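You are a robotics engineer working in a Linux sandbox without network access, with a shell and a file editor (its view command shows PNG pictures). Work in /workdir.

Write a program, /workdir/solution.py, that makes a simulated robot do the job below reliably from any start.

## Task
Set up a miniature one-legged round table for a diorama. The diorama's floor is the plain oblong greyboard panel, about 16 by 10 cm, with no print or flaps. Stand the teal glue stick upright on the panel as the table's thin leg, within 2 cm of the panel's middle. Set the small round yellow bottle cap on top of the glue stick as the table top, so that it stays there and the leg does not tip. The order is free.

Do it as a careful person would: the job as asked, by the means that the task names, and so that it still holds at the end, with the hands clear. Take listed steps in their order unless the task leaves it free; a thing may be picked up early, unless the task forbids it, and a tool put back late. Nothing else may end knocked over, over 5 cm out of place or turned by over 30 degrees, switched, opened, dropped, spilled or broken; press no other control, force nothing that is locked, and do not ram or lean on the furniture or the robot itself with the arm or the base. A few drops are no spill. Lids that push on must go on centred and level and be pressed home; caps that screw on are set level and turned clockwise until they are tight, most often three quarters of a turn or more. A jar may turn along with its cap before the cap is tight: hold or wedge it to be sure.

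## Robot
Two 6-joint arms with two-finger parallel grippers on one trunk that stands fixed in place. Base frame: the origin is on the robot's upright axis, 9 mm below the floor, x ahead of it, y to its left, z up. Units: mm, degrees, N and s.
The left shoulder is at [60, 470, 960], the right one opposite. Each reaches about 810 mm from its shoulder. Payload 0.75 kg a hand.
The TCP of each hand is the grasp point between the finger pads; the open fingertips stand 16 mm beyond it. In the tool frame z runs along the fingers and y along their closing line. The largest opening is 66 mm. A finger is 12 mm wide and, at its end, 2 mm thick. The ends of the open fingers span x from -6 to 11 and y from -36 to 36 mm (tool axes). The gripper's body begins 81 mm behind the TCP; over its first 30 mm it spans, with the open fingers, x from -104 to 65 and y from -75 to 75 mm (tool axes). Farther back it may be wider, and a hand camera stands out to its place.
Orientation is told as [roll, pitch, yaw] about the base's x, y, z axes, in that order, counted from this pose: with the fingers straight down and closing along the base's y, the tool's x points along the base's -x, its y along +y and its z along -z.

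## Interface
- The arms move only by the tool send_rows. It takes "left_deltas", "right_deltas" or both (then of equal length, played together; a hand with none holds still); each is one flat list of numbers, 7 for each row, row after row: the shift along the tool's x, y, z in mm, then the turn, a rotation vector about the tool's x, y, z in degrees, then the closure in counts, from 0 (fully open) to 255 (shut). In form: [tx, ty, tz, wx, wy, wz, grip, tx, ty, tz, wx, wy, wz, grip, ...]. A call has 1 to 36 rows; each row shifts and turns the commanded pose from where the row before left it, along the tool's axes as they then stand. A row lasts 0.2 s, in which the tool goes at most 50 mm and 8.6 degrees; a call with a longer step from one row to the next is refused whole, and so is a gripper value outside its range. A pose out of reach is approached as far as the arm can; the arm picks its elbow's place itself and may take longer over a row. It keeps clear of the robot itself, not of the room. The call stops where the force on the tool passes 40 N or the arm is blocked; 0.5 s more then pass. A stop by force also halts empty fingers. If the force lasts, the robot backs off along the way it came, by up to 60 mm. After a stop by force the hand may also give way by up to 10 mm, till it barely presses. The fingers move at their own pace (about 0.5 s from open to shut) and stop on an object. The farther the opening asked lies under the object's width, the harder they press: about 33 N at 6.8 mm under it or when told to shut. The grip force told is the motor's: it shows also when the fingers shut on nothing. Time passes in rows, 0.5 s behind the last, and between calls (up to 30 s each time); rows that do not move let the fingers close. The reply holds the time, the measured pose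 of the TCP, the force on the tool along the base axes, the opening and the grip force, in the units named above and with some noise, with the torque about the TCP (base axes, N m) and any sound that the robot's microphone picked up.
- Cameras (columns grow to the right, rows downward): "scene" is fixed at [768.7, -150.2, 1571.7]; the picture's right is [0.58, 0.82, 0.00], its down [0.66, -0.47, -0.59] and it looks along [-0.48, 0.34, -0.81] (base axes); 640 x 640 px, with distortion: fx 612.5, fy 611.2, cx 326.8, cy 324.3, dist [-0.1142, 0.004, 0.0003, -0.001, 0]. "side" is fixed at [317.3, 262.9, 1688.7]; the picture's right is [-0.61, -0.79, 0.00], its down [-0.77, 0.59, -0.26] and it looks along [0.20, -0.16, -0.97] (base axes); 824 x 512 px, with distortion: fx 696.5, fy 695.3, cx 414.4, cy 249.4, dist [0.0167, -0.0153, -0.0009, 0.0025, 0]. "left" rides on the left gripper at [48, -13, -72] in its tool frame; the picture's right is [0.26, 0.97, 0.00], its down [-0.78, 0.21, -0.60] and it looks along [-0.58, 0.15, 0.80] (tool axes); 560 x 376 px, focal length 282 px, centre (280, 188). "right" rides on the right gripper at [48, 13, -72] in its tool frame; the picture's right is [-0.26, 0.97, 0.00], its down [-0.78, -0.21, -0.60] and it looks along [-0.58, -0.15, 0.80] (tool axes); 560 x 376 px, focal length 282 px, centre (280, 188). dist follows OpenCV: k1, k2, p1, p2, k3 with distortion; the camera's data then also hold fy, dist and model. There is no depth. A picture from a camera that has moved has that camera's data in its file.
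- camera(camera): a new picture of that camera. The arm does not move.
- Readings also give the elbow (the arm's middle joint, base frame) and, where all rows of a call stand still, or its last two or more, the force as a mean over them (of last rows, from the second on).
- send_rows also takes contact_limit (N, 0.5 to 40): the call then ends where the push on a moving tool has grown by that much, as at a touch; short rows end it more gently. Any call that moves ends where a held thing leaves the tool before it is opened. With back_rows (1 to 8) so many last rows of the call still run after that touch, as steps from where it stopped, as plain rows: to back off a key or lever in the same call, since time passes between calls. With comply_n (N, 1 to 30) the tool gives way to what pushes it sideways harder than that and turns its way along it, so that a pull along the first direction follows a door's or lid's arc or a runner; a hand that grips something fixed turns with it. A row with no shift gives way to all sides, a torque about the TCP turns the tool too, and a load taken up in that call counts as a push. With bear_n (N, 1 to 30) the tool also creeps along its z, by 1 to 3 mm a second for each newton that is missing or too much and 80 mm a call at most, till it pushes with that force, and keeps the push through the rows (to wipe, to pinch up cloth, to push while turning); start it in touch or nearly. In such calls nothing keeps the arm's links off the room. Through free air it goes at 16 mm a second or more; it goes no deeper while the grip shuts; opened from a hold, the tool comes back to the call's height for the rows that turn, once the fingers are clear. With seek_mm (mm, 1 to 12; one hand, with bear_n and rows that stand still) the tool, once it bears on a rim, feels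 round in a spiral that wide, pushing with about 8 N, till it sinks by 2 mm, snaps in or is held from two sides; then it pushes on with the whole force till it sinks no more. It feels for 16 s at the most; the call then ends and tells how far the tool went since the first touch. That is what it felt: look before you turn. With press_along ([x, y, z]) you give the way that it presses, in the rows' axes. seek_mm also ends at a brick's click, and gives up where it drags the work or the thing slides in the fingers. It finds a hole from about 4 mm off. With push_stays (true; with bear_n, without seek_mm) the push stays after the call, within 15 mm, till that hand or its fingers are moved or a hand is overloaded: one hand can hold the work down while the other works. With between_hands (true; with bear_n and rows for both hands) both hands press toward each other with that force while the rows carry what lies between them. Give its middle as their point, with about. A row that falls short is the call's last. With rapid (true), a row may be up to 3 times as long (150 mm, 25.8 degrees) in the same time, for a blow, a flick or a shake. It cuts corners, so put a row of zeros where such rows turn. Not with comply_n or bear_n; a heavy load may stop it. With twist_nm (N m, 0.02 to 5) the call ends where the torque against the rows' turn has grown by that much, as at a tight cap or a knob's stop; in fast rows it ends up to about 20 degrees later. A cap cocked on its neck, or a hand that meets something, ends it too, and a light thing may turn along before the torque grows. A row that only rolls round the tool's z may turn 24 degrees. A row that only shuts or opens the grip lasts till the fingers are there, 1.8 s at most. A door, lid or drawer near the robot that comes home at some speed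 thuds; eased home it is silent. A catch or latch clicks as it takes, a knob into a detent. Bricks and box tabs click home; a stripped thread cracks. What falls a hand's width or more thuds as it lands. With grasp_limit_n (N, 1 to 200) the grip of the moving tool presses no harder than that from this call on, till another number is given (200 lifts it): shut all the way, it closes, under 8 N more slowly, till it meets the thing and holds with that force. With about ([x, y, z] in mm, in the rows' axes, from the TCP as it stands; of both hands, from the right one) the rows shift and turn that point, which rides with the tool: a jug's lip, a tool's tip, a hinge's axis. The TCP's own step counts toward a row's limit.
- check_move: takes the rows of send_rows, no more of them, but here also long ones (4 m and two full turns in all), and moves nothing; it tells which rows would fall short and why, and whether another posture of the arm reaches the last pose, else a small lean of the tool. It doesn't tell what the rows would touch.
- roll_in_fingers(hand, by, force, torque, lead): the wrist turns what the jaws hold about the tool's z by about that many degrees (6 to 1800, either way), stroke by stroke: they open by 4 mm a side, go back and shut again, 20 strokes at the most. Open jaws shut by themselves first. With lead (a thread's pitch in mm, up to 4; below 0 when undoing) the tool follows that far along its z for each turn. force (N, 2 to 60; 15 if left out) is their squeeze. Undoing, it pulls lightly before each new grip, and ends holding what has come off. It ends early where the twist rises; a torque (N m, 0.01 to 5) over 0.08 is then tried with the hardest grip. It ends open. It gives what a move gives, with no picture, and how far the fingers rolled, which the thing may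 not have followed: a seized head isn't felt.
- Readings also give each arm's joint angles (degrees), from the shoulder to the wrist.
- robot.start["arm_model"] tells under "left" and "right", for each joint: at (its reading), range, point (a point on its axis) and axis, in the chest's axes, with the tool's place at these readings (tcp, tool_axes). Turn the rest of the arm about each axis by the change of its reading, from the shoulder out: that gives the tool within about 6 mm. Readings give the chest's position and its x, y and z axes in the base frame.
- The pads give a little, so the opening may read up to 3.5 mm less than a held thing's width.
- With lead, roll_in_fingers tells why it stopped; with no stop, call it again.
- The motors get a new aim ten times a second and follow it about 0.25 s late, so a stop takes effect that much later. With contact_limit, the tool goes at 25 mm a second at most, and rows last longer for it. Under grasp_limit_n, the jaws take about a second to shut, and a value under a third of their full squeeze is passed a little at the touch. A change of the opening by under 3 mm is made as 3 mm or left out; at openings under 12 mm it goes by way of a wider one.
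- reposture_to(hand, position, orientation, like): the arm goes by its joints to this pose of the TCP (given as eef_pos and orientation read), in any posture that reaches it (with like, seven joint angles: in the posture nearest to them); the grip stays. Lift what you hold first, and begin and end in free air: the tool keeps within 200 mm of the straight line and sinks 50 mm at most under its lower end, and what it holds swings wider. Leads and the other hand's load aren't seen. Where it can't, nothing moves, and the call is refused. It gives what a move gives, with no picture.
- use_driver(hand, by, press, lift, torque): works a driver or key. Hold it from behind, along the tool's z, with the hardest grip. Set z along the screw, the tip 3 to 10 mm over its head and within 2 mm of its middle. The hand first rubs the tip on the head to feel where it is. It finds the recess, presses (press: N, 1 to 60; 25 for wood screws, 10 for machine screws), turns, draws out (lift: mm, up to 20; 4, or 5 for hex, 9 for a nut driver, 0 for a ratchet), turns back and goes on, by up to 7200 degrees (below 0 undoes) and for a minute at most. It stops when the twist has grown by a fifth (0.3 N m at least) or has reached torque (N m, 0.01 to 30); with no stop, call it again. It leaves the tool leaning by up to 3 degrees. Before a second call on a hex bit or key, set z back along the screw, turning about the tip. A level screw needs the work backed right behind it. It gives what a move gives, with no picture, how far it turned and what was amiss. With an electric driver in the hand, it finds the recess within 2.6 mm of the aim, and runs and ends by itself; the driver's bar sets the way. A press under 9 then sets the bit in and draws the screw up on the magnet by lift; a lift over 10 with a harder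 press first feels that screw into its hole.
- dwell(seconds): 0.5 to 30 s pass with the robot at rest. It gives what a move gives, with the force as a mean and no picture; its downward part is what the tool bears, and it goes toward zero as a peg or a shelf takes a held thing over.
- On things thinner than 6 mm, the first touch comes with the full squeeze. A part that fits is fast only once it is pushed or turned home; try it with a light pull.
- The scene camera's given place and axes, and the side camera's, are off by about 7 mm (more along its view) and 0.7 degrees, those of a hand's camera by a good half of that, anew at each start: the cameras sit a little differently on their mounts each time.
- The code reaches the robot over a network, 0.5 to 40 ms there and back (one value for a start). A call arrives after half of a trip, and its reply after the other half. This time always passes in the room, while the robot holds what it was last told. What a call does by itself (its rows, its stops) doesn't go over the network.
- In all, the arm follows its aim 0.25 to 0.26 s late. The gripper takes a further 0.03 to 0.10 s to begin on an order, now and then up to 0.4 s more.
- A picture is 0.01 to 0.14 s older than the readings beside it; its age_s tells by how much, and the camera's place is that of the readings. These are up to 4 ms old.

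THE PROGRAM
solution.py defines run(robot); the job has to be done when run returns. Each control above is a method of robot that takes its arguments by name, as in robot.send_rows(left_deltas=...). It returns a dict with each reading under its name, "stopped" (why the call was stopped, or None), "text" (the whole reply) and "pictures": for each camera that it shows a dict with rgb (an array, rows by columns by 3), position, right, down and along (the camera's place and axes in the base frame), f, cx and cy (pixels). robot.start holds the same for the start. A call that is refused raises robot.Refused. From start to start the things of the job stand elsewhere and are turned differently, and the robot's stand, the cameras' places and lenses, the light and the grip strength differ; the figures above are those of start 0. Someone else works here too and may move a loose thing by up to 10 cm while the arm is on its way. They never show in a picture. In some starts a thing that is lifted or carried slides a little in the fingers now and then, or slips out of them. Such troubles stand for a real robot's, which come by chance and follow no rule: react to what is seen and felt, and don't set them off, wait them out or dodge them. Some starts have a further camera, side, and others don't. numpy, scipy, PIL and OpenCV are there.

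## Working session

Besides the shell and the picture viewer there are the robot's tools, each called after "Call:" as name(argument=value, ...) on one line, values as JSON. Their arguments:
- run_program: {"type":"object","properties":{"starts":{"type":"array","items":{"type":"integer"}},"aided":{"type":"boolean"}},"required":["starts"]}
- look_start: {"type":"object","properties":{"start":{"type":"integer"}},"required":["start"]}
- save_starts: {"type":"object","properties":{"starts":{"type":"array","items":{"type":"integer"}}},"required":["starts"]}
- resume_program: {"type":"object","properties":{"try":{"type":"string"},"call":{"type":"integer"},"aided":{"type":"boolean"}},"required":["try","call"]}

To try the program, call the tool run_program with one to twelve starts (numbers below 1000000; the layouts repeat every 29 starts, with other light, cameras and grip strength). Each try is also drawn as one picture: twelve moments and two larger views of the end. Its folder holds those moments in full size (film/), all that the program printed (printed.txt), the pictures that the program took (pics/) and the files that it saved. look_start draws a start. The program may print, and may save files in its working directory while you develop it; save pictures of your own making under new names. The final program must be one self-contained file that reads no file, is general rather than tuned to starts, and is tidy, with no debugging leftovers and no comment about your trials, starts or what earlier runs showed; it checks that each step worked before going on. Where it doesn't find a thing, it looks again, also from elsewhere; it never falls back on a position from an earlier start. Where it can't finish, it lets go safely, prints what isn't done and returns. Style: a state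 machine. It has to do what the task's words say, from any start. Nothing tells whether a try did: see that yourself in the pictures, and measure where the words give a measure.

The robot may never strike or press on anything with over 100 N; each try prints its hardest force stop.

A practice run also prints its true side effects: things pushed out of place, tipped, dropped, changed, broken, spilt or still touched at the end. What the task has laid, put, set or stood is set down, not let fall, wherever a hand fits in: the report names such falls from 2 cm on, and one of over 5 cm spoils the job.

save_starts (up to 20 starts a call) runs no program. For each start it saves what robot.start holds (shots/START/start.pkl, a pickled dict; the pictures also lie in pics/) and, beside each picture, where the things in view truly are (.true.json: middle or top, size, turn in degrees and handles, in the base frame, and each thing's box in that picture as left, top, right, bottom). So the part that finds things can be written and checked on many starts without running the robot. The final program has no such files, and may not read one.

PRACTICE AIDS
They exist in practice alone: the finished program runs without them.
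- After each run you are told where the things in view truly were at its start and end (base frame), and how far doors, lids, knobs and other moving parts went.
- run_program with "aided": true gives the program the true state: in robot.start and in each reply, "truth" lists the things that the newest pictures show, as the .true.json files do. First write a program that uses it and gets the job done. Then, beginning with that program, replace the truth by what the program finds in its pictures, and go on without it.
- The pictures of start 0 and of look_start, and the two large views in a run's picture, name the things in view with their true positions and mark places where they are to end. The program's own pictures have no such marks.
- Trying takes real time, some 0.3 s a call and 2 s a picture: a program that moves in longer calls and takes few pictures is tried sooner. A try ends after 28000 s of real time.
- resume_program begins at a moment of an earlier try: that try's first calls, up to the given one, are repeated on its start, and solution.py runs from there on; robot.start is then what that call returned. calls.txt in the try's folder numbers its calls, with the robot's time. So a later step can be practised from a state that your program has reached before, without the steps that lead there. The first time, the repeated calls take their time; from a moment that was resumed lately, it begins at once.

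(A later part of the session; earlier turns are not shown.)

```bash
cd /workdir && cat dev/p2*.py dev/p3*.py
```

```text
# ------------------------------------------------------------------ pictures and the bench

def blur(image, sigma):
    return cv2.GaussianBlur(image, (0, 0), sigma)


def disc(radius):
    return cv2.getStructuringElement(cv2.MORPH_ELLIPSE, (2 * radius + 1, 2 * radius + 1))


def sample(image, pixels):
    """The image's values at a two-dimensional array of (column, row) places; 0 outside."""
    return cv2.remap(image, pixels.astype(np.float32), None, cv2.INTER_LINEAR)


def level_grid(low, high, cell, height):
    x, y = np.mgrid[low[0]:high[0]:cell, low[1]:high[1]:cell]
    return np.dstack([x, y, np.full_like(x, height)])


class View:
    """One picture, its colours scaled to the bench's white, and its camera's pose."""

    def __init__(self, name, picture):
        self.name = name
        self.fixed = name not in ("left", "right")
        axes = np.array([picture["right"], picture["down"], picture["along"]], float).T
        self.told = make_pose(picture["position"], Rotation.from_matrix(axes).as_matrix())
        self.pose = self.told
        self.focal = np.array([picture["f"], picture.get("fy", picture["f"])], float)
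        self.centre = np.array([picture["cx"], picture["cy"]], float) - 0.5
        self.distortion = np.array(picture.get("dist", [0] * 5), float)
        rgb = np.asarray(picture["rgb"], np.float32)
        grey = rgb.mean(axis=2)
        self.rgb = rgb / np.median(rgb[grey >= 0.7 * np.percentile(grey, 95)], axis=0).clip(1)
        self.grey = self.rgb.mean(axis=2)
        self.soft = blur(self.rgb, 1.0)
        pale = self.soft.min(axis=2) > np.maximum(0.33, 0.5 * self.soft.max(axis=2))
        self.pale = cv2.erode(pale.astype(np.float32), disc(3))
        red, green, blue = np.moveaxis(self.soft, 2, 0)
        cool = np.minimum(green, blue) * (blue < 1.45 * green)
        teal = cool > 1.3 * red + 0.03
        teal = ndimage.binary_propagation(teal, mask=teal | (cool > 1.15 * red + 0.022) & (red < 0.5))
        yellow = (blue < 0.7 * green - 0.025) & (green > 0.74 * red) & (green < 1.1 * red)
        yellow = ndimage.binary_fill_holes(yellow) & (blue < 0.92 * green)      # with its glare
        dark = (self.soft.max(axis=2) < 0.3) & ~teal & ~yellow
        self.masks = {"teal": np.uint8(teal), "yellow": np.uint8(yellow), "dark": np.uint8(dark)}
        self.outlines = {"teal": self.outline("teal", 0), "yellow": self.outline("yellow", 2)}
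        self.tied = False
        self.info = []  #DBG

    def outline(self, colour, lacking):
        """Exact edge points of one colour's patches, left out where something may hide them."""
        mask = cv2.morphologyEx(self.masks[colour], cv2.MORPH_CLOSE, disc(1))
        contours = cv2.findContours(mask, cv2.RETR_EXTERNAL, cv2.CHAIN_APPROX_NONE)[0]
        points = np.concatenate([[[0, 0]]] + [c[:, 0] for c in contours if len(c) > 12])
        slope_down, slope_right = np.gradient(blur(np.float32(mask), 1.5))
        outward = -unit(np.dstack([slope_right, slope_down])[points[:, 1], points[:, 0]])
        offsets = np.arange(-4, 5.1, 0.5)
        lines = points[:, None] + offsets[:, None] * outward[:, None]
        profile = sample(self.soft[..., lacking].copy(), lines)
        rise = np.maximum(profile[:, 2:] - profile[:, :-2], 0)
        peak = np.maximum(rise - 0.6 * rise.max(axis=1, keepdims=True), 1e-9)
        points = points + outward * (peak @ offsets[1:-1] / peak.sum(axis=1))[:, None]
        hiding = self.masks["yellow"] if self.fixed else self.masks["yellow"] | self.masks["dark"]
        clear = sample(1 - hiding, lines[:, -3:]).all(axis=1)
        return points[clear & (rise.max(axis=1) > 0.02)]

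    def colour_steps(self, points, outward, reach, colour):
        """The one strongest step on each short line that leads out of a colour, where there is one."""
        offsets = np.arange(-reach, reach, 0.5)
        lines = points[:, None] + offsets[:, None] * outward[:, None]
        profile = sample(self.soft, lines) @ [[0.3, 0.5], [0.3, 0.5], [0.6, -1]]    # light, tint
        steps = np.linalg.norm(profile[:, 2:] - profile[:, :-2], axis=2)
        peak = np.maximum(steps - 0.75 * steps.max(axis=1, keepdims=True), 1e-9)
        found = peak @ offsets[1:-1] / peak.sum(axis=1)
        single = peak @ offsets[1:-1] ** 2 / peak.sum(axis=1) - found ** 2 < 1.0
        inside = sample(self.masks[colour], lines - reach * outward[:, None]).any(axis=1)
        clear = self.fixed | sample(1 - self.masks["dark"], lines[:, -3:]).all(axis=1)
        return (points + outward * found[:, None])[single & inside & clear & (steps.max(axis=1) > 0.04)]

    def patches(self, colour):
        """The middle and the area of each patch of one colour."""
        _, _, stats, middles = cv2.connectedComponentsWithStats(self.masks[colour])
        return [(m, area) for m, area in zip(middles[1:], stats[1:, cv2.CC_STAT_AREA]) if area >= 30]

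    def marked(self, colour, points):
        return sample(self.masks[colour], self.project(np.reshape(points, (1, -1, 3))))[0] > 0

    @property
    def eye(self):
        return self.pose[:3, 3]

    def project(self, points):
        local = (points - self.eye) @ self.pose[:3, :3]
        depth = np.maximum(local[..., 2], 1e-3)
        x, y = local[..., 0] / depth, local[..., 1] / depth
        if self.distortion.any():
            k1, k2, p1, p2, k3 = self.distortion
            x, y = np.clip(x, -3, 3), np.clip(y, -3, 3)
            r2 = np.minimum(x * x + y * y, 1.2)
            gain = 1 + r2 * (k1 + r2 * (k2 + r2 * k3))
            x, y = (x * gain + 2 * p1 * x * y + p2 * (r2 + 2 * x * x),
                    y * gain + 2 * p2 * x * y + p1 * (r2 + 2 * y * y))
        return np.clip(np.stack([x, y], axis=-1) * self.focal + self.centre, -9999, 9999)

    def shows(self, points, margin=0):
        pixels = self.project(points)
        return ((pixels >= margin) & (pixels <= np.array(self.grey.shape[::-1]) - 1 - margin)).all(-1)

    def rays(self, pixels):
        """Unit directions in the base frame through these pixels."""
        flat = ((np.asarray(pixels, float) - self.centre) / self.focal).reshape(-1, 1, 2)
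        flat = cv2.undistortPoints(flat, np.eye(3), self.distortion)[:, 0]
        return unit(np.c_[flat, np.ones(len(flat))]) @ self.pose[:3, :3].T

    def at_height(self, pixels, height):
        rays = self.rays(pixels)
        return self.eye + rays * ((height - self.eye[2]) / np.minimum(rays[:, 2:], -0.02))

    def grain(self, points):
        """About how many mm of a level surface one pixel covers at these points."""
        offset = points - self.eye
        slant = np.linalg.norm(offset, axis=-1) / np.maximum(-offset[..., 2], 1)
        return np.abs(offset @ self.pose[:3, 2]) / self.focal[0] * slant ** 0.75

    def bench_points(self, height):
        """A loose raster of the points where this picture may show the bench top."""
        rows, columns = np.nonzero(self.pale[::12, ::12])
        pixels = np.r_[np.c_[columns, rows] * 12, [self.centre]]
        points = self.at_height(pixels, height)
        return points[self.grain(points) < 4.0]

    def speckle(self, grid, cell, contrast=0.025):
        """The fine pattern of the pale surfaces on a level grid, and where it is valid."""
        pixels, grain = self.project(grid), self.grain(grid)
        valid = ((sample(self.pale, pixels) > 0.99) & (grain < 3 * cell)).astype(np.float32)
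        shade = np.log(self.grey + 0.03)
        coarse = np.clip(cell / grain / 1.5 - 0.6, 0, 1).astype(np.float32)
        shade = coarse * sample(blur(shade, 1.2), pixels) + (1 - coarse) * sample(shade, pixels)
        fine, wide = (blur(shade * valid, s) / (blur(valid, s) + 1e-6) for s in (1.0, 4.0))
        return np.tanh((fine - wide) / contrast) * valid, valid


def match_patches(first, second, size, reach):
    """Where patches of one speckle image lie in another: places, shifts and weights."""
    (image, valid), (other, other_valid) = first, second
    other = np.pad(other, reach)
    covered = cv2.blur(valid * cv2.dilate(other_valid, np.ones((reach, reach))), (size, size)) > 0.65
    places, shifts, weights = [], [], []
    for row in range(0, image.shape[0] - size, size // 2):
        for column in range(0, image.shape[1] - size, size // 2):
            if not covered[row + size // 2, column + size // 2]:
                continue
            patch = image[row:row + size, column:column + size]
            window = other[row:row + size + 2 * reach, column:column + size + 2 * reach]
            likeness = cv2.matchTemplate(window, patch, cv2.TM_CCORR_NORMED)
            _, best, _, (c, r) = cv2.minMaxLoc(likeness)
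            if best < 0.45 or min(r, c) == 0 or max(r, c) == 2 * reach:
                continue
            near = likeness[r - 1:r + 2, c - 1:c + 2]
            mixed = (near[0, 2] + near[2, 0] - near[0, 0] - near[2, 2]) / 4
            sharpness = np.array([[2 * best - near[0, 1] - near[2, 1], mixed],
                                  [mixed, 2 * best - near[1, 0] - near[1, 2]]])
            if np.linalg.eigvalsh(sharpness)[0] < 0.02:
                continue
            slope = np.array([near[2, 1] - near[0, 1], near[1, 2] - near[1, 0]]) / 2
            places.append(np.array([row, column]) + ndimage.center_of_mass(patch ** 2))
            shifts.append(np.array([r, c]) - reach + np.linalg.solve(sharpness, slope))
            weights.append(np.linalg.cholesky(sharpness * 25 * best / (1.1 - best)).T)
    return np.reshape(places, (-1, 2)), np.reshape(shifts, (-1, 2)), np.reshape(weights, (-1, 2, 2))


class Tie:
    """Spots of the bench top that two views both show."""

    def __init__(self, view, other, points, other_points, weights):
        self.views = (view, other)
        self.rays = carry(inverse(view.pose), points)
        self.other_rays = carry(inverse(other.pose), other_points)
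        self.weights = weights * (view.eye[2] - points[0, 2])

    def misfit(self, height, pose, other_pose):
        def spots(camera, rays):
            rays = rays @ camera[:3, :3].T
            return camera[:2, 3] + rays[:, :2] * ((height - camera[2, 3]) / rays[:, 2:])
        apart = spots(pose, self.rays) - spots(other_pose, self.other_rays)
        return np.einsum("nij,nj->ni", self.weights, apart / (pose[2, 3] - height))

    def trust(self, misfit):
        return 1 / np.sqrt(1 + (misfit ** 2).sum(axis=1, keepdims=True) / 1.5) ** 1.5

    def agreeing(self, height):
        misfit = self.misfit(height, *(view.pose for view in self.views))
        return int((np.linalg.norm(misfit, axis=1) < 2).sum())


class Expectation:
    """A camera's expected pose: in the base frame, or else as seen from a second view."""

    def __init__(self, views, pose, shift, angle):
        self.views, self.undo = views, inverse(pose)
        self.spread = np.array([[shift] * 3, [angle] * 3])

    def misfit(self, _, pose, origin=np.eye(4)):
        error = self.undo @ inverse(origin) @ pose
        angles = np.degrees(cv2.Rodrigues(error[:3, :3])[0][:, 0])
        return np.array([error[:3, 3], angles]) / self.spread

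    def trust(self, _):
        return 1.0


class Bench:
    """The bench top's height and the true poses of all pictures, adjusted together."""

    ADJUSTED = 20       # so many of the newest views stay free

    def __init__(self, height):
        self.height = height
        self.views, self.links = [], []

    def last_view(self, name):
        return next((view for view in reversed(self.views) if view.name == name), None)

    def add(self, view, step=np.eye(4)):
        """Find a view's true pose; step is its camera's move since its last picture."""
        last, travel = self.last_view(view.name), length(step[:3, 3]) + 3 * length(turn_of(step))
        if last is None:
            spread = (5.0, 0.45) if view.fixed else (7.0, 3.0)
            self.links.append(Expectation((view,), view.told, *spread))
        else:
            spread = (0.02, 0.002) if view.fixed else (0.4 + 0.012 * travel, 0.1 + 0.002 * travel)
            self.links.append(Expectation((view, last), step, *spread))
            view.pose = last.pose @ step
        known = last is not None and last.tied
        others = [] if known and view.fixed else self.partners(view)
        self.views.append(view)
        if others:
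            self.register(view, others, widely=not known or travel > 60)
        view.tied = view.tied or (known and travel < 150)
        return view

    def register(self, view, others, widely):
        free = self.views[-self.ADJUSTED:]
        before = self.height, [other.pose for other in free]
        if widely:
            self.adjust([view], self.rough_ties(view, others[:3]))
        for reach, adjusted in ((7, [view]), (3, free)):
            ties = list(filter(None, (self.tie(view, other, reach) for other in others)))
            self.adjust(adjusted, ties)
        good = [tie for tie in ties if tie.agreeing(self.height) >= max(8, 0.5 * len(tie.rays))]
        view.info = [(self.views.index(t.views[1]), t.agreeing(self.height), len(t.rays)) for t in ties]  #DBG
        self.links += good
        for tie in good:
            tie.views[0].tied = tie.views[1].tied = True
        if not good:
            self.height = before[0]
            for other, pose in zip(free, before[1]):
                other.pose = pose
        elif len(good) < len(ties):
            self.adjust(free)

    def partners(self, view):
        """The earlier views that show this view's part of the bench best, from different places."""
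        points = view.bench_points(self.height)
        if len(points) < 20:
            return []

        def worth(other):
            seen = sample(other.pale, other.project(points[None]))[0]
            return float(np.mean(seen / np.maximum(other.grain(points), 0.8 + view.grain(points) / 2)))
        others = [other for other in self.views if not (view.fixed and other.name == view.name)]
        chosen = []
        for other in sorted([o for o in others if o.tied] or others, key=worth, reverse=True):
            if all(length(other.eye - taken.eye) > 45 for taken in chosen):
                chosen.append(other)
        if chosen and not chosen[0].tied:
            return chosen[:1]
        return chosen[:3] + [other for other in chosen[3:] if other.fixed][:1]

    def matches(self, view, other, cell, size, reach):
        points = view.bench_points(self.height)
        points = points[(view.grain(points) < 3 * cell) & other.shows(points, -30)]
        if len(points) < 20:
            return np.zeros((0, 3)), np.zeros((0, 3)), np.zeros((0, 2, 2))
        margin = (reach + 6) * cell
        grid = level_grid(points.min(0) - margin, points.max(0) + margin, cell, self.height)
        places, shifts, weights = match_patches(
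            view.speckle(grid, cell), other.speckle(grid, cell), size, reach)
        here, there = (grid[0, 0] + np.pad(p * cell, ((0, 0), (0, 1))) for p in (places, places + shifts))
        return here, there, weights / cell

    def tie(self, view, other, reach):
        above = max(view.eye[2], other.eye[2]) - self.height
        here, there, weights = self.matches(view, other, np.clip(above / 220, 0.7, 1.4), 26, reach)
        return Tie(view, other, here, there, weights) if len(here) >= 8 else None

    def rough_ties(self, view, others):
        """Ties from a wide search, cut down to the matches that agree with each other."""
        cell = np.clip((view.eye[2] - self.height) / 160, 1.2, 2.0)
        ties = []
        for other in others:
            here, there, weights = self.matches(view, other, cell, 28, 40)
            if len(here) < 8:
                continue
            _, agree = cv2.estimateAffine2D(here[:, :2].copy(), there[:, :2].copy(),
                                            ransacReprojThreshold=2.5 * cell, maxIters=5000)
            agree = agree[:, 0] > 0
            if agree.sum() >= max(8, 0.2 * len(here)):
                ties.append(Tie(view, other, here[agree], there[agree], weights[agree] / 2))
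        return ties

    def adjust(self, free, trial_ties=()):
        """Gauss-Newton steps on the free views' poses and, if all views are free, the height."""
        slots = {id(view): 6 * index for index, view in enumerate(free)}
        links = [link for link in [*self.links, *trial_ties] if any(id(v) in slots for v in link.views)]

        def nudged(pose, change):
            return make_pose(pose[:3, 3] + change[:3], turn(change[3:]) @ pose[:3, :3])
        for round_ in range(12):
            normal, pull = np.eye(6 * len(free) + 1) * 1e-6, np.zeros(6 * len(free) + 1)
            normal[-1, -1] = 1e-4 if len(free) == len(self.views) else 1e12
            for link in links:
                poses = [view.pose for view in link.views]
                misfit = link.misfit(self.height, *poses)
                trust = 1.0 if len(free) == 1 and round_ == 0 else link.trust(misfit)
                columns, changed = [-1], [link.misfit(self.height + 1e-3, *poses)]
                for index, view in enumerate(link.views):
                    for axis in range(6 * (id(view) in slots)):
                        moved = list(poses)
                        moved[index] = nudged(view.pose, np.eye(6)[axis] * 1e-3)
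                        columns.append(slots[id(view)] + axis)
                        changed.append(link.misfit(self.height, *moved))
                slopes = ((np.array(changed) - misfit) * trust).reshape(len(columns), -1) / 1e-3
                normal[np.ix_(columns, columns)] += slopes @ slopes.T
                pull[columns] -= slopes @ (misfit * trust).ravel()
            change = np.linalg.solve(normal, pull)
            self.height += change[-1]
            for view in free:
                view.pose = nudged(view.pose, change[slots[id(view)]:][:6])
            if np.abs(change).max() < 0.05 and round_ > 0:
                break


# ------------------------------------------------------------------ the stick and the cap

ROUND = np.array([heading(angle)[:2] for angle in range(0, 360, 8)])
QUARTER_TURN = np.array([[0, -1], [1, 0]])


def across(axis):
    """Two unit vectors at right angles to the axis; the first is level if the axis is."""
    first = unit(np.cross(UP if abs(axis[2]) < 0.7 else [0, 1, 0], axis))
    return np.array([first, np.cross(axis, first)])


def hull_sides(pixels):
    """The corners of the pixels' convex hull, and the steps from each to the next."""
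    corners = pixels[cv2.convexHull(np.float32(pixels), returnPoints=False)[:, 0]]
    return corners, np.roll(corners, -1, axis=0) - corners


def hull_distance(shape, pixels):
    """How far pixels lie outside the convex hull of a shape (below 0: inside)."""
    corners, sides = hull_sides(shape)
    outward = unit(sides) @ QUARTER_TURN
    return (pixels @ outward.T - (corners * outward).sum(axis=1)).max(axis=1)


@dataclass(frozen=True)
class Kind:
    name: str
    colour: str
    colour_from: float  # the colour runs from this part of the height to the top
    rounding: float     # of the top edge
    radius: float       # usual size, the first guess for the measured one
    height: float
    grip_part: float    # where it is gripped, as a part of the height
    grip_force: float


STICK = Kind("glue stick", "teal", 0.62, 3.0, 12.3, 96.0, 0.71, 24.0)
CAP = Kind("bottle cap", "yellow", 0.0, 1.5, 15.4, 12.5, 0.5, 18.0)


@dataclass(frozen=True)
class Cylinder:
    kind: Kind
    middle: np.ndarray
    axis: np.ndarray    # from the foot to the top
    radius: float
    height: float
    size_doubt: float = 0.06

    def at(self, part):
        return self.middle + np.multiply.outer((np.asarray(part) - 0.5) * self.height, self.axis)

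    @property
    def foot(self):
        return self.at(0.0)

    @property
    def top(self):
        return self.at(1.0)

    @property
    def tilt(self):
        return float(np.degrees(np.arccos(np.clip(self.axis[2], -1, 1))))

    @property
    def lying(self):
        return self.tilt > 60

    @property
    def lowest(self):
        drop = abs(self.axis[2]) * self.height / 2 + length(self.axis[:2]) * self.radius
        return self.middle[2] - drop

    def moved(self, pose):
        return replace(self, middle=carry(pose, self.middle), axis=pose[:3, :3] @ self.axis)

    def stood_at(self, foot):
        return replace(self, middle=foot + UP * self.height / 2, axis=UP)

    def swung(self, rotation_vector):
        """Turned about the place where it is gripped."""
        pivot, axes = self.at(self.kind.grip_part), turn(rotation_vector)
        return self.moved(make_pose(pivot - axes @ pivot, axes))

    # ---- how it shows in the pictures

    def pixels_per_mm(self, view):
        return view.focal[0] / max((self.middle - view.eye) @ view.pose[:3, 2], 40.0)

    def silhouette(self, view):
        """The corners of the whole thing's outline, with a little to spare."""
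        rim = ROUND @ across(self.axis) * (self.radius + 3)
        return np.int32(hull_sides(view.project(np.r_[self.at(-0.03) + rim, self.at(1.03) + rim]))[0])

    def circles(self, view):
        """The pixels of circles round the coloured part: at its lower end and its rounded top."""
        ring, edge = ROUND @ across(self.axis), self.kind.rounding
        circles = [(self.at(self.kind.colour_from), 0)] + [
            (self.top - self.axis * edge * (1 - np.sin(angle)), edge * (1 - np.cos(angle)))
            for angle in np.radians([0, 30, 60, 90])]
        return view.project(np.array([middle + ring * (self.radius - less) for middle, less in circles]))

    def outline_distance(self, view, pixels):
        """How far pixels lie outside the coloured part."""
        circles = self.circles(view)
        distance = hull_distance(np.concatenate(circles), pixels)
        if self.kind is STICK and (view.eye - self.at(STICK.colour_from)) @ self.axis < 0:
            return np.maximum(distance, -hull_distance(circles[0], pixels))
        return distance

    def traced(self, view):
        """The strongest steps of colour along where the outline is expected."""
        corners, sides = hull_sides(np.concatenate(self.circles(view)))
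        way = np.r_[0, np.cumsum(np.linalg.norm(sides, axis=1) + 1e-6)]
        parts, index = np.modf(np.interp(np.arange(min(way[-1], 999)), way, np.arange(len(way))))
        corners, sides = corners[np.intp(index)], sides[np.intp(index)]
        return view.colour_steps(corners + parts[:, None] * sides, unit(sides) @ QUARTER_TURN,
                                 3 + 1.2 * self.pixels_per_mm(view), self.kind.colour)

    def ring_contrast(self, views):
        """How plainly the thin dark ring shows near the stick's foot."""
        total, spokes = 0.0, ROUND @ across(self.axis) * self.radius
        parts = np.linspace(0.1, 0.3, 15)
        for view in views:
            near_side = spokes[np.argsort(spokes @ (self.middle - view.eye))[:11]]
            points = self.at(np.add.outer([-0.05, 0, 0.05], parts).ravel())[:, None] + near_side
            below, ring, above = np.split(sample(view.soft, view.project(points))[..., 0] + 0.1, 3)
            white = np.minimum(below, above)
            total += max(np.percentile((1 - ring / white) * (white > 0.4), 30, axis=1).max(), 0)
        return total

    def support(self, view):
        """From -1 (the view shows that it is not there) to 1 (its whole outline is there)."""
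        core = self.at(np.linspace(self.kind.colour_from, 1, 5)[1:-1])
        sideways = unit(np.cross(self.axis, self.middle - view.eye)) * self.radius * 0.6
        core = np.concatenate([core, core + sideways, core - sideways])
        if not view.shows(core).any():
            return 0.0
        hidden = ~view.shows(core, 2) | view.marked("dark", core) | view.marked("yellow", core)
        wrong = ~hidden & ~view.marked(self.kind.colour, core)
        scale = self.pixels_per_mm(view)
        distance = self.outline_distance(view, view.outlines[self.kind.colour])
        around = (5.6 * self.radius + (1 - self.kind.colour_from) * self.height) * scale
        return min((np.abs(distance) < 1 + 0.7 * scale).sum() / around, 1.0) - wrong.mean()

    def evidence(self, views):
        return sum(self.support(view) for view in views)

    def borne_out(self, views):
        """Whether the views agree on it; a cap has to show clearly in two of them."""
        supports = sorted([0, 0] + [self.support(view) for view in views])
        return sum(supports) > 0.9 and (self.kind is STICK or supports[-2] > 0.35)

    # ---- fitting it to the pictures

    def fit(self, views, shifts, swings, reach, size=0.0):
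        """Fit to the outlines within reach mm.

        It may be off by about each of the shifts, each of the swings, and in its size.
        """
        shifts, swings = np.reshape(shifts, (-1, 3)), np.reshape(swings, (-1, 3))

        def changed(amounts):
            growth, shift, swing = np.split(amounts, [2, 2 + len(shifts)])
            radius, height = np.exp(growth * size) * (self.radius, self.height)
            grown = replace(self, radius=radius, height=height)
            shift = shift @ shifts + UP * (self.lowest - grown.lowest)
            return replace(grown, middle=self.middle + shift).swung(swing @ swings)

        def misfit(amounts, chosen):
            body, parts = changed(amounts), [amounts]
            for view, pixels, soft in chosen:
                distance = body.outline_distance(view, pixels)
                eased = np.sign(distance) * soft * np.sqrt(np.log1p((distance / soft) ** 2))
                parts.append(eased * min(1.0, 6 / np.sqrt(len(pixels))))
            return np.concatenate(parts)

        amounts = np.zeros(2 + len(shifts) + len(swings))
        for near in (reach, reach / 2, 1.0, 0.5):
            body, chosen = changed(amounts), []
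            for view in views:
                fine = self.kind is CAP and near < 3
                pixels = body.traced(view) if fine else view.outlines[self.kind.colour]
                limit = 2 + near * body.pixels_per_mm(view)
                pixels = pixels[np.abs(body.outline_distance(view, pixels)) < limit]
                if len(pixels) >= 8 and view.shows(body.top, -150):
                    chosen.append((view, pixels, limit / 5))
            amounts = least_squares(misfit, amounts, args=(chosen,), max_nfev=20, ftol=1e-4).x
        return changed(amounts)

    def fit_resting(self, views, reach=10.0):
        """Fit a thing that stands or lies on a level top."""
        return self.fit(views, 20 * np.eye(3)[:2], [20 * UP] * self.lying, reach, self.size_doubt)

    def fit_perched(self, views):
        """Fit a thing that may sit at any height and tilt."""
        return self.fit(views, 10 * np.eye(3), 25 * np.eye(3)[:2], 10.0)

    def fit_held(self, views, tool_axes, bumped):
        """Fit a thing that may have slid in the fingers, or pivoted if it was bumped.

        The view of the holding hand comes first and counts most.
        """
        shifts, hinge = (tool_axes * [4, 1, 4]).T, tool_axes[:, 1]
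        swings = (tool_axes * [0.2, 1.3, 0.2]).T if self.kind is CAP else []
        options = [(self.fit(views, shifts, swings, 2.5), 0.0), (self.fit(views, shifts, swings, 14.0), 0.08)]
        if bumped:
            options += [(self.swung(hinge * angle).fit(views, shifts, 5 * hinge, 12.0), 0.22)
                        for angle in (-18, 18)]
        merits = [body.evidence(views[:1]) + body.evidence(views[1:]) / 4 - doubt for body, doubt in options]
        dbg('   refit', np.array(merits) * 10)  #DBG
        return options[np.argmax(merits)][0]


def guesses(like, view, level):
    """Ways in which a thing like this one could rest on the bench to give the view's patches."""
    coloured_middle = like.height * (like.kind.colour_from + 1) / 2
    for pixel, area in view.patches(like.kind.colour):
        standing = like.stood_at(view.at_height([pixel], level + coloured_middle)[0] - UP * coloured_middle)
        if not 0.3 < area / (np.pi * (like.radius * standing.pixels_per_mm(view)) ** 2) < 5:
            continue
        yield [standing]
        if like.kind is STICK:
            spot = view.at_height([pixel], level + like.radius)[0]
            yield [replace(like, middle=spot - axis * (coloured_middle - like.height / 2), axis=axis)
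                   for axis in map(heading, range(0, 360, 10))]


def find_cylinder(like, views, level):
    """The best supported resting place of the stick or the cap, or None."""
    def merit(body):
        ring = body.ring_contrast(views) if body.kind is STICK else 0
        return body.evidence(views) + 2 * ring

    rough = [max(group, key=merit) for view in views for group in guesses(like, view, level)]
    rough = sorted((body for body in rough if 150 < body.middle[0] < 950), key=merit, reverse=True)
    found = [body.fit_resting(views) for body in rough[:5]]
    found = [body for body in found
             if abs(np.log(body.radius / like.kind.radius)) < 0.2 and body.borne_out(views)]
    return max(found, key=merit, default=None)
```

```bash
cd /workdir && cat dev/p4*.py dev/p5*.py
```

```text
# ------------------------------------------------------------------ the panel and the clutter

WORK_LOW, WORK_HIGH = np.array([240.0, -480.0]), np.array([800.0, 480.0])


@dataclass(frozen=True)
class Panel:
    middle: np.ndarray
    yaw: float
    half: np.ndarray

    THICKNESS = 2.0

    def covers(self, points, margin=0.0):
        offsets = (points - self.middle) @ turn([0, 0, self.yaw])
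        return (np.abs(offsets[..., :2]) < self.half + margin).all(axis=-1)


def surface_maps(views, grid, cell, things):
    """Roughness, colour slopes (2 x 3) and coverage of the bench top, fused over the views."""
    total, weights = 0.0, 1e-6
    for view in views:
        pixels, grain = view.project(grid), view.grain(grid)
        hidden = (view.soft.max(axis=2) < 0.42) | view.masks["teal"] | view.masks["yellow"]
        for thing in things:
            cv2.fillConvexPoly(hidden, thing.silhouette(view), 1)
        plain = cv2.erode(1 - hidden, disc(3), borderValue=0)
        valid = np.float32(sample(plain, pixels) * (grain < 4))[..., None]
        colour = np.log(sample(blur(view.rgb, 0.6), pixels) + 0.05) * valid
        fine, wide = (blur(colour, s) / (blur(valid, s)[..., None] + 1e-6) for s in (0.8, 2.5))
        weight = np.float32(cv2.erode(valid, disc(1)) / np.maximum(grain, 1.2) ** 2)[..., None]
        total = total + weight * np.dstack([(fine - wide).mean(axis=2), *np.gradient(fine, cell, axis=(0, 1))])
        weights = weights + weight
    maps = total / weights
    maps -= blur(maps, 3.0)     # soft shadows
    return np.dstack([np.minimum(np.abs(maps[..., 0]), 0.015), np.tanh(maps[..., 1:] / 0.017), weights > 0.01])


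def best_oblong(maps, favour, cell, yaw):
    """The best smooth oblong at this yaw with straight edges and a rough surround."""
    half_long, half_wide = round(80 / cell), round(47 / cell)
    to_map = turn([0, 0, yaw])[:2, :2]
    corners = np.array(list(itertools.product(*((0, n) for n in maps.shape[:2])))) @ to_map
    places = level_grid(corners.min(axis=0), corners.max(axis=0), 1.0, 0)[..., :2] @ to_map.T
    rough, seen = (sample(maps[..., index].copy(), places[..., ::-1]) for index in (0, 7))
    slopes = [sample(maps[..., first:first + 3].copy(), places[..., ::-1]) for first in (1, 4)]

    def mean(image, rows, columns):
        return cv2.blur(image, (2 * columns + 1, 2 * rows + 1))

    def roughness(rows, columns):
        return np.log((mean(rough, rows, columns) + 3e-4) / (mean(seen, rows, columns) + 0.05))

    lines, edges, surrounds = [], [], []
    for axis, half, span in ((0, half_long, half_wide - 3), (1, half_wide, half_long - 3)):
        slope = slopes[0] * np.float32(to_map[0, axis]) + slopes[1] * np.float32(to_map[1, axis])
        lines.append(np.linalg.norm(mean(slope, *np.roll([0, span], axis)), axis=2))
        edge = np.log(ndimage.maximum_filter1d(lines[axis], 5, axis).clip(0.06, 0.7))
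        band = roughness(*np.roll([4, half_wide - 5], axis)).clip(max=np.log(0.008))
        edges += [np.roll(edge, sign * half, axis) for sign in (1, -1)]
        surrounds.append(np.mean([np.roll(band, sign * (half + 8), axis) for sign in (1, -1)], axis=0))
    crease = ndimage.maximum_filter1d(lines[0], 2 * half_long - 13, 0)
    outer = ndimage.maximum_filter1d(lines[1], 13, 1)
    flaps = np.minimum(*(np.roll(outer, sign * (half_wide + 16), 1) for sign in (1, -1)))
    merit = (np.mean(edges, axis=0) - 0.5 * np.log(crease.clip(0.06, 0.7) * np.maximum(flaps / 0.07, 1))
             + np.minimum(*surrounds) - roughness(half_long - 5, half_wide - 5))
    merit += sample(favour, places[..., ::-1])
    merit[mean(seen, half_long, half_wide) < 0.6] = -9
    best = np.array(np.unravel_index(merit.argmax(), merit.shape))
    sides = []
    for line, middle, half in ((lines[0][:, best[1]], best[0], half_long), (lines[1][best[0]], best[1], half_wide)):
        nearby = middle + np.array([[-half], [half]]) + np.arange(-3, 4)
        sides.append(nearby[[0, 1], line.take(nearby, mode="clip").argmax(axis=1)])
    middle = to_map @ (corners.min(axis=0) + np.mean(sides, axis=1))
    return float(merit.max()), yaw, middle * cell, np.diff(sides)[:, 0] * cell / 2


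def find_panel(views, level, things, last):
    """The plain oblong panel, or None.  Less is asked to see that it still lies where it last did."""
    cell = 2.0
    grid = level_grid(WORK_LOW, WORK_HIGH, cell, level + Panel.THICKNESS / 2)
    maps = np.float32(surface_maps(views, grid, cell, things))
    favour = np.zeros(grid.shape[:2], np.float32)
    if last:
        favour[np.linalg.norm((grid - last.middle)[..., :2], axis=2) < 6] = 0.45

    def best_of(yaws):
        return max((best_oblong(maps, favour, cell, yaw) for yaw in yaws), key=lambda result: result[0])
    yaw = best_of(range(0, 180, 3))[1]
    merit, yaw, middle, half = best_of(yaw + np.arange(-2, 3))
    dbg('  panel', WORK_LOW + middle, yaw, half * 2, 'merit %.2f' % merit)  #DBG
    panel = Panel(np.r_[WORK_LOW + middle, level + Panel.THICKNESS], yaw, half)
    if last and length((panel.middle - last.middle)[:2]) < 8:
        return last if merit > 0.4 else None
    return panel if merit > 0.9 else None


class Clutter:
    """How high things may stand on the bench: the space that no view sees through."""

    CELL = 6.0
    LOW, HIGH = np.array([150.0, -800.0]), np.array([950.0, 800.0])
    TALL = 240.0

    def __init__(self, views, level, panel):
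        self.level = level
        self.grid = level_grid(self.LOW, self.HIGH, self.CELL, level)
        masks = [self.bare_mask(view) for view in views]

        def seen_through(height):
            return sum(sample(mask, view.project(self.grid + UP * height))
                       for view, mask in zip(views, masks))
        self.bare = np.uint8(seen_through(0) > 0)
        self.vacant = cv2.erode(self.bare, disc(5)) & ~panel.covers(self.grid, 22)
        votes = np.cumsum([seen_through(height) for height in np.arange(10, self.TALL, 10)], axis=0)
        heights = 10.0 * (votes < 3).sum(axis=0)
        heights[panel.covers(self.grid, 6) | self.before_front_edge()] = 0
        heights = cv2.morphologyEx(heights, cv2.MORPH_OPEN, disc(1))
        self.heights = np.select([heights < 50, heights > 150], [0, self.TALL], heights)

    @staticmethod
    def bare_mask(view):
        """The pixels that show a wide, pale, unbroken surface."""
        shade = np.log(view.soft + 0.05)
        tinted = np.ptp(shade - np.median(shade[view.pale > 0], axis=0), axis=2) > 0.22
        stepped = cv2.morphologyEx(shade.mean(axis=2), cv2.MORPH_GRADIENT, disc(2)) > 0.13
        bare = cv2.morphologyEx(np.uint8(~tinted & ~stepped & (view.grey > 0.5)), cv2.MORPH_OPEN, disc(8))
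        _, labels, stats, _ = cv2.connectedComponentsWithStats(bare)
        areas = np.r_[0, stats[1:, cv2.CC_STAT_AREA]]
        return np.uint8(areas[labels] > 0.2 * areas.max())

    def before_front_edge(self):
        columns = np.flatnonzero(self.bare.sum(axis=0) >= 0.3 * self.bare.sum(axis=0).max())
        edge = self.grid[self.bare.argmax(axis=0)[columns], columns]
        slope, offset = siegelslopes(edge[:, 0], edge[:, 1])
        return self.grid[..., 0] < offset + slope * self.grid[..., 1] + 10

    def near(self, body, margin):
        offsets = self.grid[:, :, None, :2] - body.at(np.linspace(0.1, 0.9, 7))[:, :2]
        return np.linalg.norm(offsets, axis=-1).min(axis=-1) < body.radius + margin

    def clear_away(self, body):
        """Forget what was seen of the stick or the cap, which are reckoned with as measured."""
        self.heights[self.near(body, 26)] = 0

    def relief(self, bystanders):
        """The heights in the base frame, with these things on the bench."""
        tops = [(2 * body.middle[2] - body.lowest - self.level) * self.near(body, 2) for body in bystanders]
        return self.level + np.max([self.heights, *tops], axis=0)

    def lookup(self, table, points):
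        cells = np.rint((points[..., :2] - self.LOW) / self.CELL).astype(int)
        cells = cells.clip(0, np.array(table.shape) - 1)
        return table[cells[..., 0], cells[..., 1]]


# ------------------------------------------------------------------ choosing grips and ways

PAD = np.array([2.5, 0.0, 9.0])     # midway between the fingers' ends, in the tool frame
FINGER_PLAY = 18.0                  # how much wider than a thing the fingers open around it


def hand_points(gap):
    """Points all over the fingers (their ends first), the gripper and the wrist."""
    fingers = [(PAD[0] + x * (6 + 14 * up), y * (gap / 2 + outer * (3 + 39 * up)), TIP_BEYOND_TCP - 97 * up)
               for up in np.linspace(0, 1, 7) for x in (-1, 1) for y in (-1, 1) for outer in (0, 1)]
    slices = ((-81, -104, 65, 75), (-111, -104, 65, 75), (-145, -104, 45, 45), (-180, -40, 40, 40),
              (-215, -40, 40, 40))
    return np.array(fingers + [
        (x, y, z) for z, back, front, half in slices
        for x in np.linspace(back, front, (front - back) // 28 + 1)
        for y in np.linspace(-half, half, half // 14 + 1)])


def hand_turns(axis, held_axis):
    """Tool axes, all round, that give a thing held along held_axis this axis in the room."""
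    side = unit(np.cross(held_axis, [0, 1, 0]))
    grip = np.array([np.cross(side, held_axis), side, held_axis])
    room = np.array([*across(axis), axis]).T
    turns = (room @ turn([0, 0, spin]) @ grip for spin in range(0, 360, 10))
    return [axes for axes in turns if axes[2, 2] < -0.3]


def grip_pose(thing, axes):
    """The tool's pose on a resting thing, the fingertips just clear of what it rests on."""
    pose = make_pose(thing.at(thing.kind.grip_part) - axes @ PAD, axes)
    tips = PAD * [1, 0, 0] + list(itertools.product(
        (-6, 6), np.array([-1, 1]) * (thing.radius + FINGER_PLAY / 2 + 2), [TIP_BEYOND_TCP]))
    return shifted(pose, UP * max(thing.lowest + 2.5 - carry(pose, tips)[:, 2].min(), 0))


def backed_off(pose, rise):
    """The pose drawn back along the fingers until it is about so much higher."""
    shift = -pose[:3, 2] * rise / max(-pose[2, 2], 0.75)
    return shifted(pose, np.r_[shift[:2], rise])


@dataclass(frozen=True)
class Errand:
    """One pick and place."""
    arm: Arm
    thing: Cylinder
    axes: np.ndarray    # of the tool at the pick
    goal: Cylinder
    final: bool         # False: the thing is only put where it can be taken better


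class Planner:
    """Weighs hand poses by reach, by the camera's view and by room to the other things."""

    HOVER = 70.0
    DETOUR_COST = 4.0

    def __init__(self, arms, clutter, bystanders, failures):
        self.arms, self.clutter, self.failures = arms, clutter, failures
        relief = clutter.relief(bystanders)
        self.close_tops, self.wide_tops = (cv2.dilate(relief, disc(radius)) for radius in (2, 7))
        self.points = hand_points(48.0)

    @staticmethod
    def arm_points(arm, pose, tool_points):
        """The hand's and the forearm's points; all but the fingertips with room to spare below."""
        elbow, wrist, forearm = arm.kinematics.links(arm.kinematics.joints(pose))
        line = np.linspace(wrist, elbow, 10) - UP * 50
        hand = carry(pose, tool_points) - np.outer((-0.25 * tool_points[:, 2]).clip(0, 15), UP)
        return np.r_[hand, line + 20 * forearm[:, 1], line - 20 * forearm[:, 1]]

    @staticmethod
    def strain(arm, pose):
        joints = arm.joints_for(pose)
        if arm.kinematics.spare(joints) < 7:
            return np.inf
        excess = np.array([(60 - joints[2]) / 15, (32 - joints[4]) / 12, (abs(joints[3]) - 30) / 45])
        return float((excess.clip(0) ** 2).sum() + 0.3 * (joints[5] / 120) ** 2)

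    def cost(self, arm, pose):
        cost = self.strain(arm, pose)
        if cost < np.inf:
            cost += 0.3 * self.strain(arm, backed_off(pose, self.HOVER))
        if cost == np.inf:
            return cost
        points = self.arm_points(arm, pose, self.points)
        for tops, margin, weight in ((self.close_tops, 0, 12.0), (self.wide_tops, 8, 0.2)):
            top = self.clutter.lookup(tops, points)
            cost += weight * (((top + margin - points[:, 2]) / 20).clip(0, 1) @ (top > self.clutter.level))
        body_room = carry(pose, self.points[self.points[:, 2] < -80])[:, 2].min() - self.clutter.level
        other = next(other for other in self.arms if other is not arm)
        hand_room = np.linalg.norm(points - carry(other.pose, [0, 0, -80]), axis=1).min()
        gaze = np.degrees(np.arccos(-(pose @ arm.mount)[2, 2]))
        excess = np.array([(26 - body_room) / 4, (200 - hand_room) / 25, (gaze - 45) / 28, abs(pose[2, 1]) / 0.16])
        repeats = sum(failed.arm is arm and length(turn_of(failed.axes.T @ pose[:3, :3])) < 20
                      for failed in self.failures)
        return float(cost + (excess.clip(0) ** 2).sum() + 1 + pose[2, 2] + 0.7 * repeats)

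    def grips(self, thing, among=None):
        """For each arm and each slant of the thing in the fingers: the least cost and its axes."""
        best = {}
        for arm, slant in among or itertools.product(self.arms, np.arange(-135, 136, 7.5)):
            held_axis = turn([0, slant, 0]) @ -UP
            options = [(self.cost(arm, grip_pose(thing, axes)), axes)
                       for axes in hand_turns(thing.axis, held_axis) if abs(axes[2, 1]) < 0.2]
            best[arm, slant] = min(options, key=lambda option: option[0], default=(np.inf, None))
        return {key: option for key, option in best.items() if option[0] < np.inf}

    def resting_places(self, thing):
        """Ways to put the thing down on bare bench in front of the robot."""
        free = self.clutter.vacant & (self.wide_tops == self.clutter.level)
        axes = [heading(angle) for angle in range(0, 360, 30)] if thing.lying else []
        for x, y, axis in itertools.product(range(380, 560, 50), range(-240, 241, 60), [UP] + axes):
            place = replace(thing, middle=np.array([x, y, 0.0]), axis=axis)
            if self.clutter.lookup(free, place.at([0.1, 0.5, 0.9])).all():
                yield replace(place, middle=place.middle + UP * (self.clutter.level - place.lowest))

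    def plan(self, thing, goal):
        """The errand that takes a thing to its goal or toward it; with no goal, out of the way."""
        def link(first, second):
            options = [(first[key][0] + second[key][0], key) for key in first if key in second]
            return min(options, key=lambda option: option[0], default=(np.inf, None))

        here, there = self.grips(thing), self.grips(goal) if goal else {}
        (least, key), target = link(here, there), goal
        dbg('  direct', least, key and (key[0].side, key[1]))  #DBG
        if least > self.DETOUR_COST + 1 and here:
            cheap = [k for grips in (here, there) for k in sorted(grips, key=lambda k: grips[k][0])[:8]]
            for place in self.resting_places(thing):
                stop = self.grips(place, cheap)
                cost, first = link(here, stop)
                cost += self.DETOUR_COST + length(place.middle - thing.middle) / 500
                cost += link(stop, there)[0] if goal else 0
                if cost < least:
                    least, key, target = cost, first, place
        if key is None:
            raise Setback("no arm can move the %s" % thing.kind.name)
        dbg('  plan', thing.kind.name, least, key[0].side, key[1], here[key][0], 'to', target.middle, target.axis, target is goal)  #DBG
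        return Errand(key[0], thing, here[key][1], target, target is goal)

    def place_pose(self, arm, held, goal):
        """The best tool pose that brings a held thing to its goal, or None."""
        poses = [make_pose(goal.middle - axes @ held.middle, axes) for axes in hand_turns(goal.axis, held.axis)]
        costs = [self.cost(arm, pose) + abs(arm.joints_for(pose)[5] - arm.joints[5]) / 300 for pose in poses]
        return poses[np.argmin(costs)] if min(costs, default=np.inf) < np.inf else None

    def parking_place(self, arm, held):
        """The handiest place on the bench for a held thing, or None."""
        thing = held.moved(arm.pose)
        poses = [(place, self.place_pose(arm, held, place)) for place in self.resting_places(thing)]
        options = [(self.cost(arm, pose) + length(place.middle - thing.middle) / 100, place)
                   for place, pose in poses if pose is not None]
        return min(options, key=lambda option: option[0], default=(np.inf, None))[1]

    def route(self, arm, goal, held=None):
        """Poses from the hand to the goal, raised over whatever stands in between."""
        points = hand_points(arm.gap)
        if held:
            rim = held.radius * ROUND[::9] @ across(held.axis)
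            points = np.r_[points, held.foot + rim, held.middle + rim, held.top + rim]
        way = arm.sweep_to(goal)
        lifts = []
        for pose in way:
            places = self.arm_points(arm, pose, points)
            lifts.append(max((self.clutter.lookup(self.wide_tops, places) + 25 - places[:, 2]).max(), 0))
        lifts = np.minimum(np.maximum.accumulate(lifts), np.maximum.accumulate(lifts[::-1])[::-1])
        dbg('   route lift', lifts.max(), lifts[0], lifts[-1])  #DBG
        return [arm.kinematics.within_reach(shifted(pose, UP * lift)) for pose, lift in zip(way, lifts)] + [goal]
```

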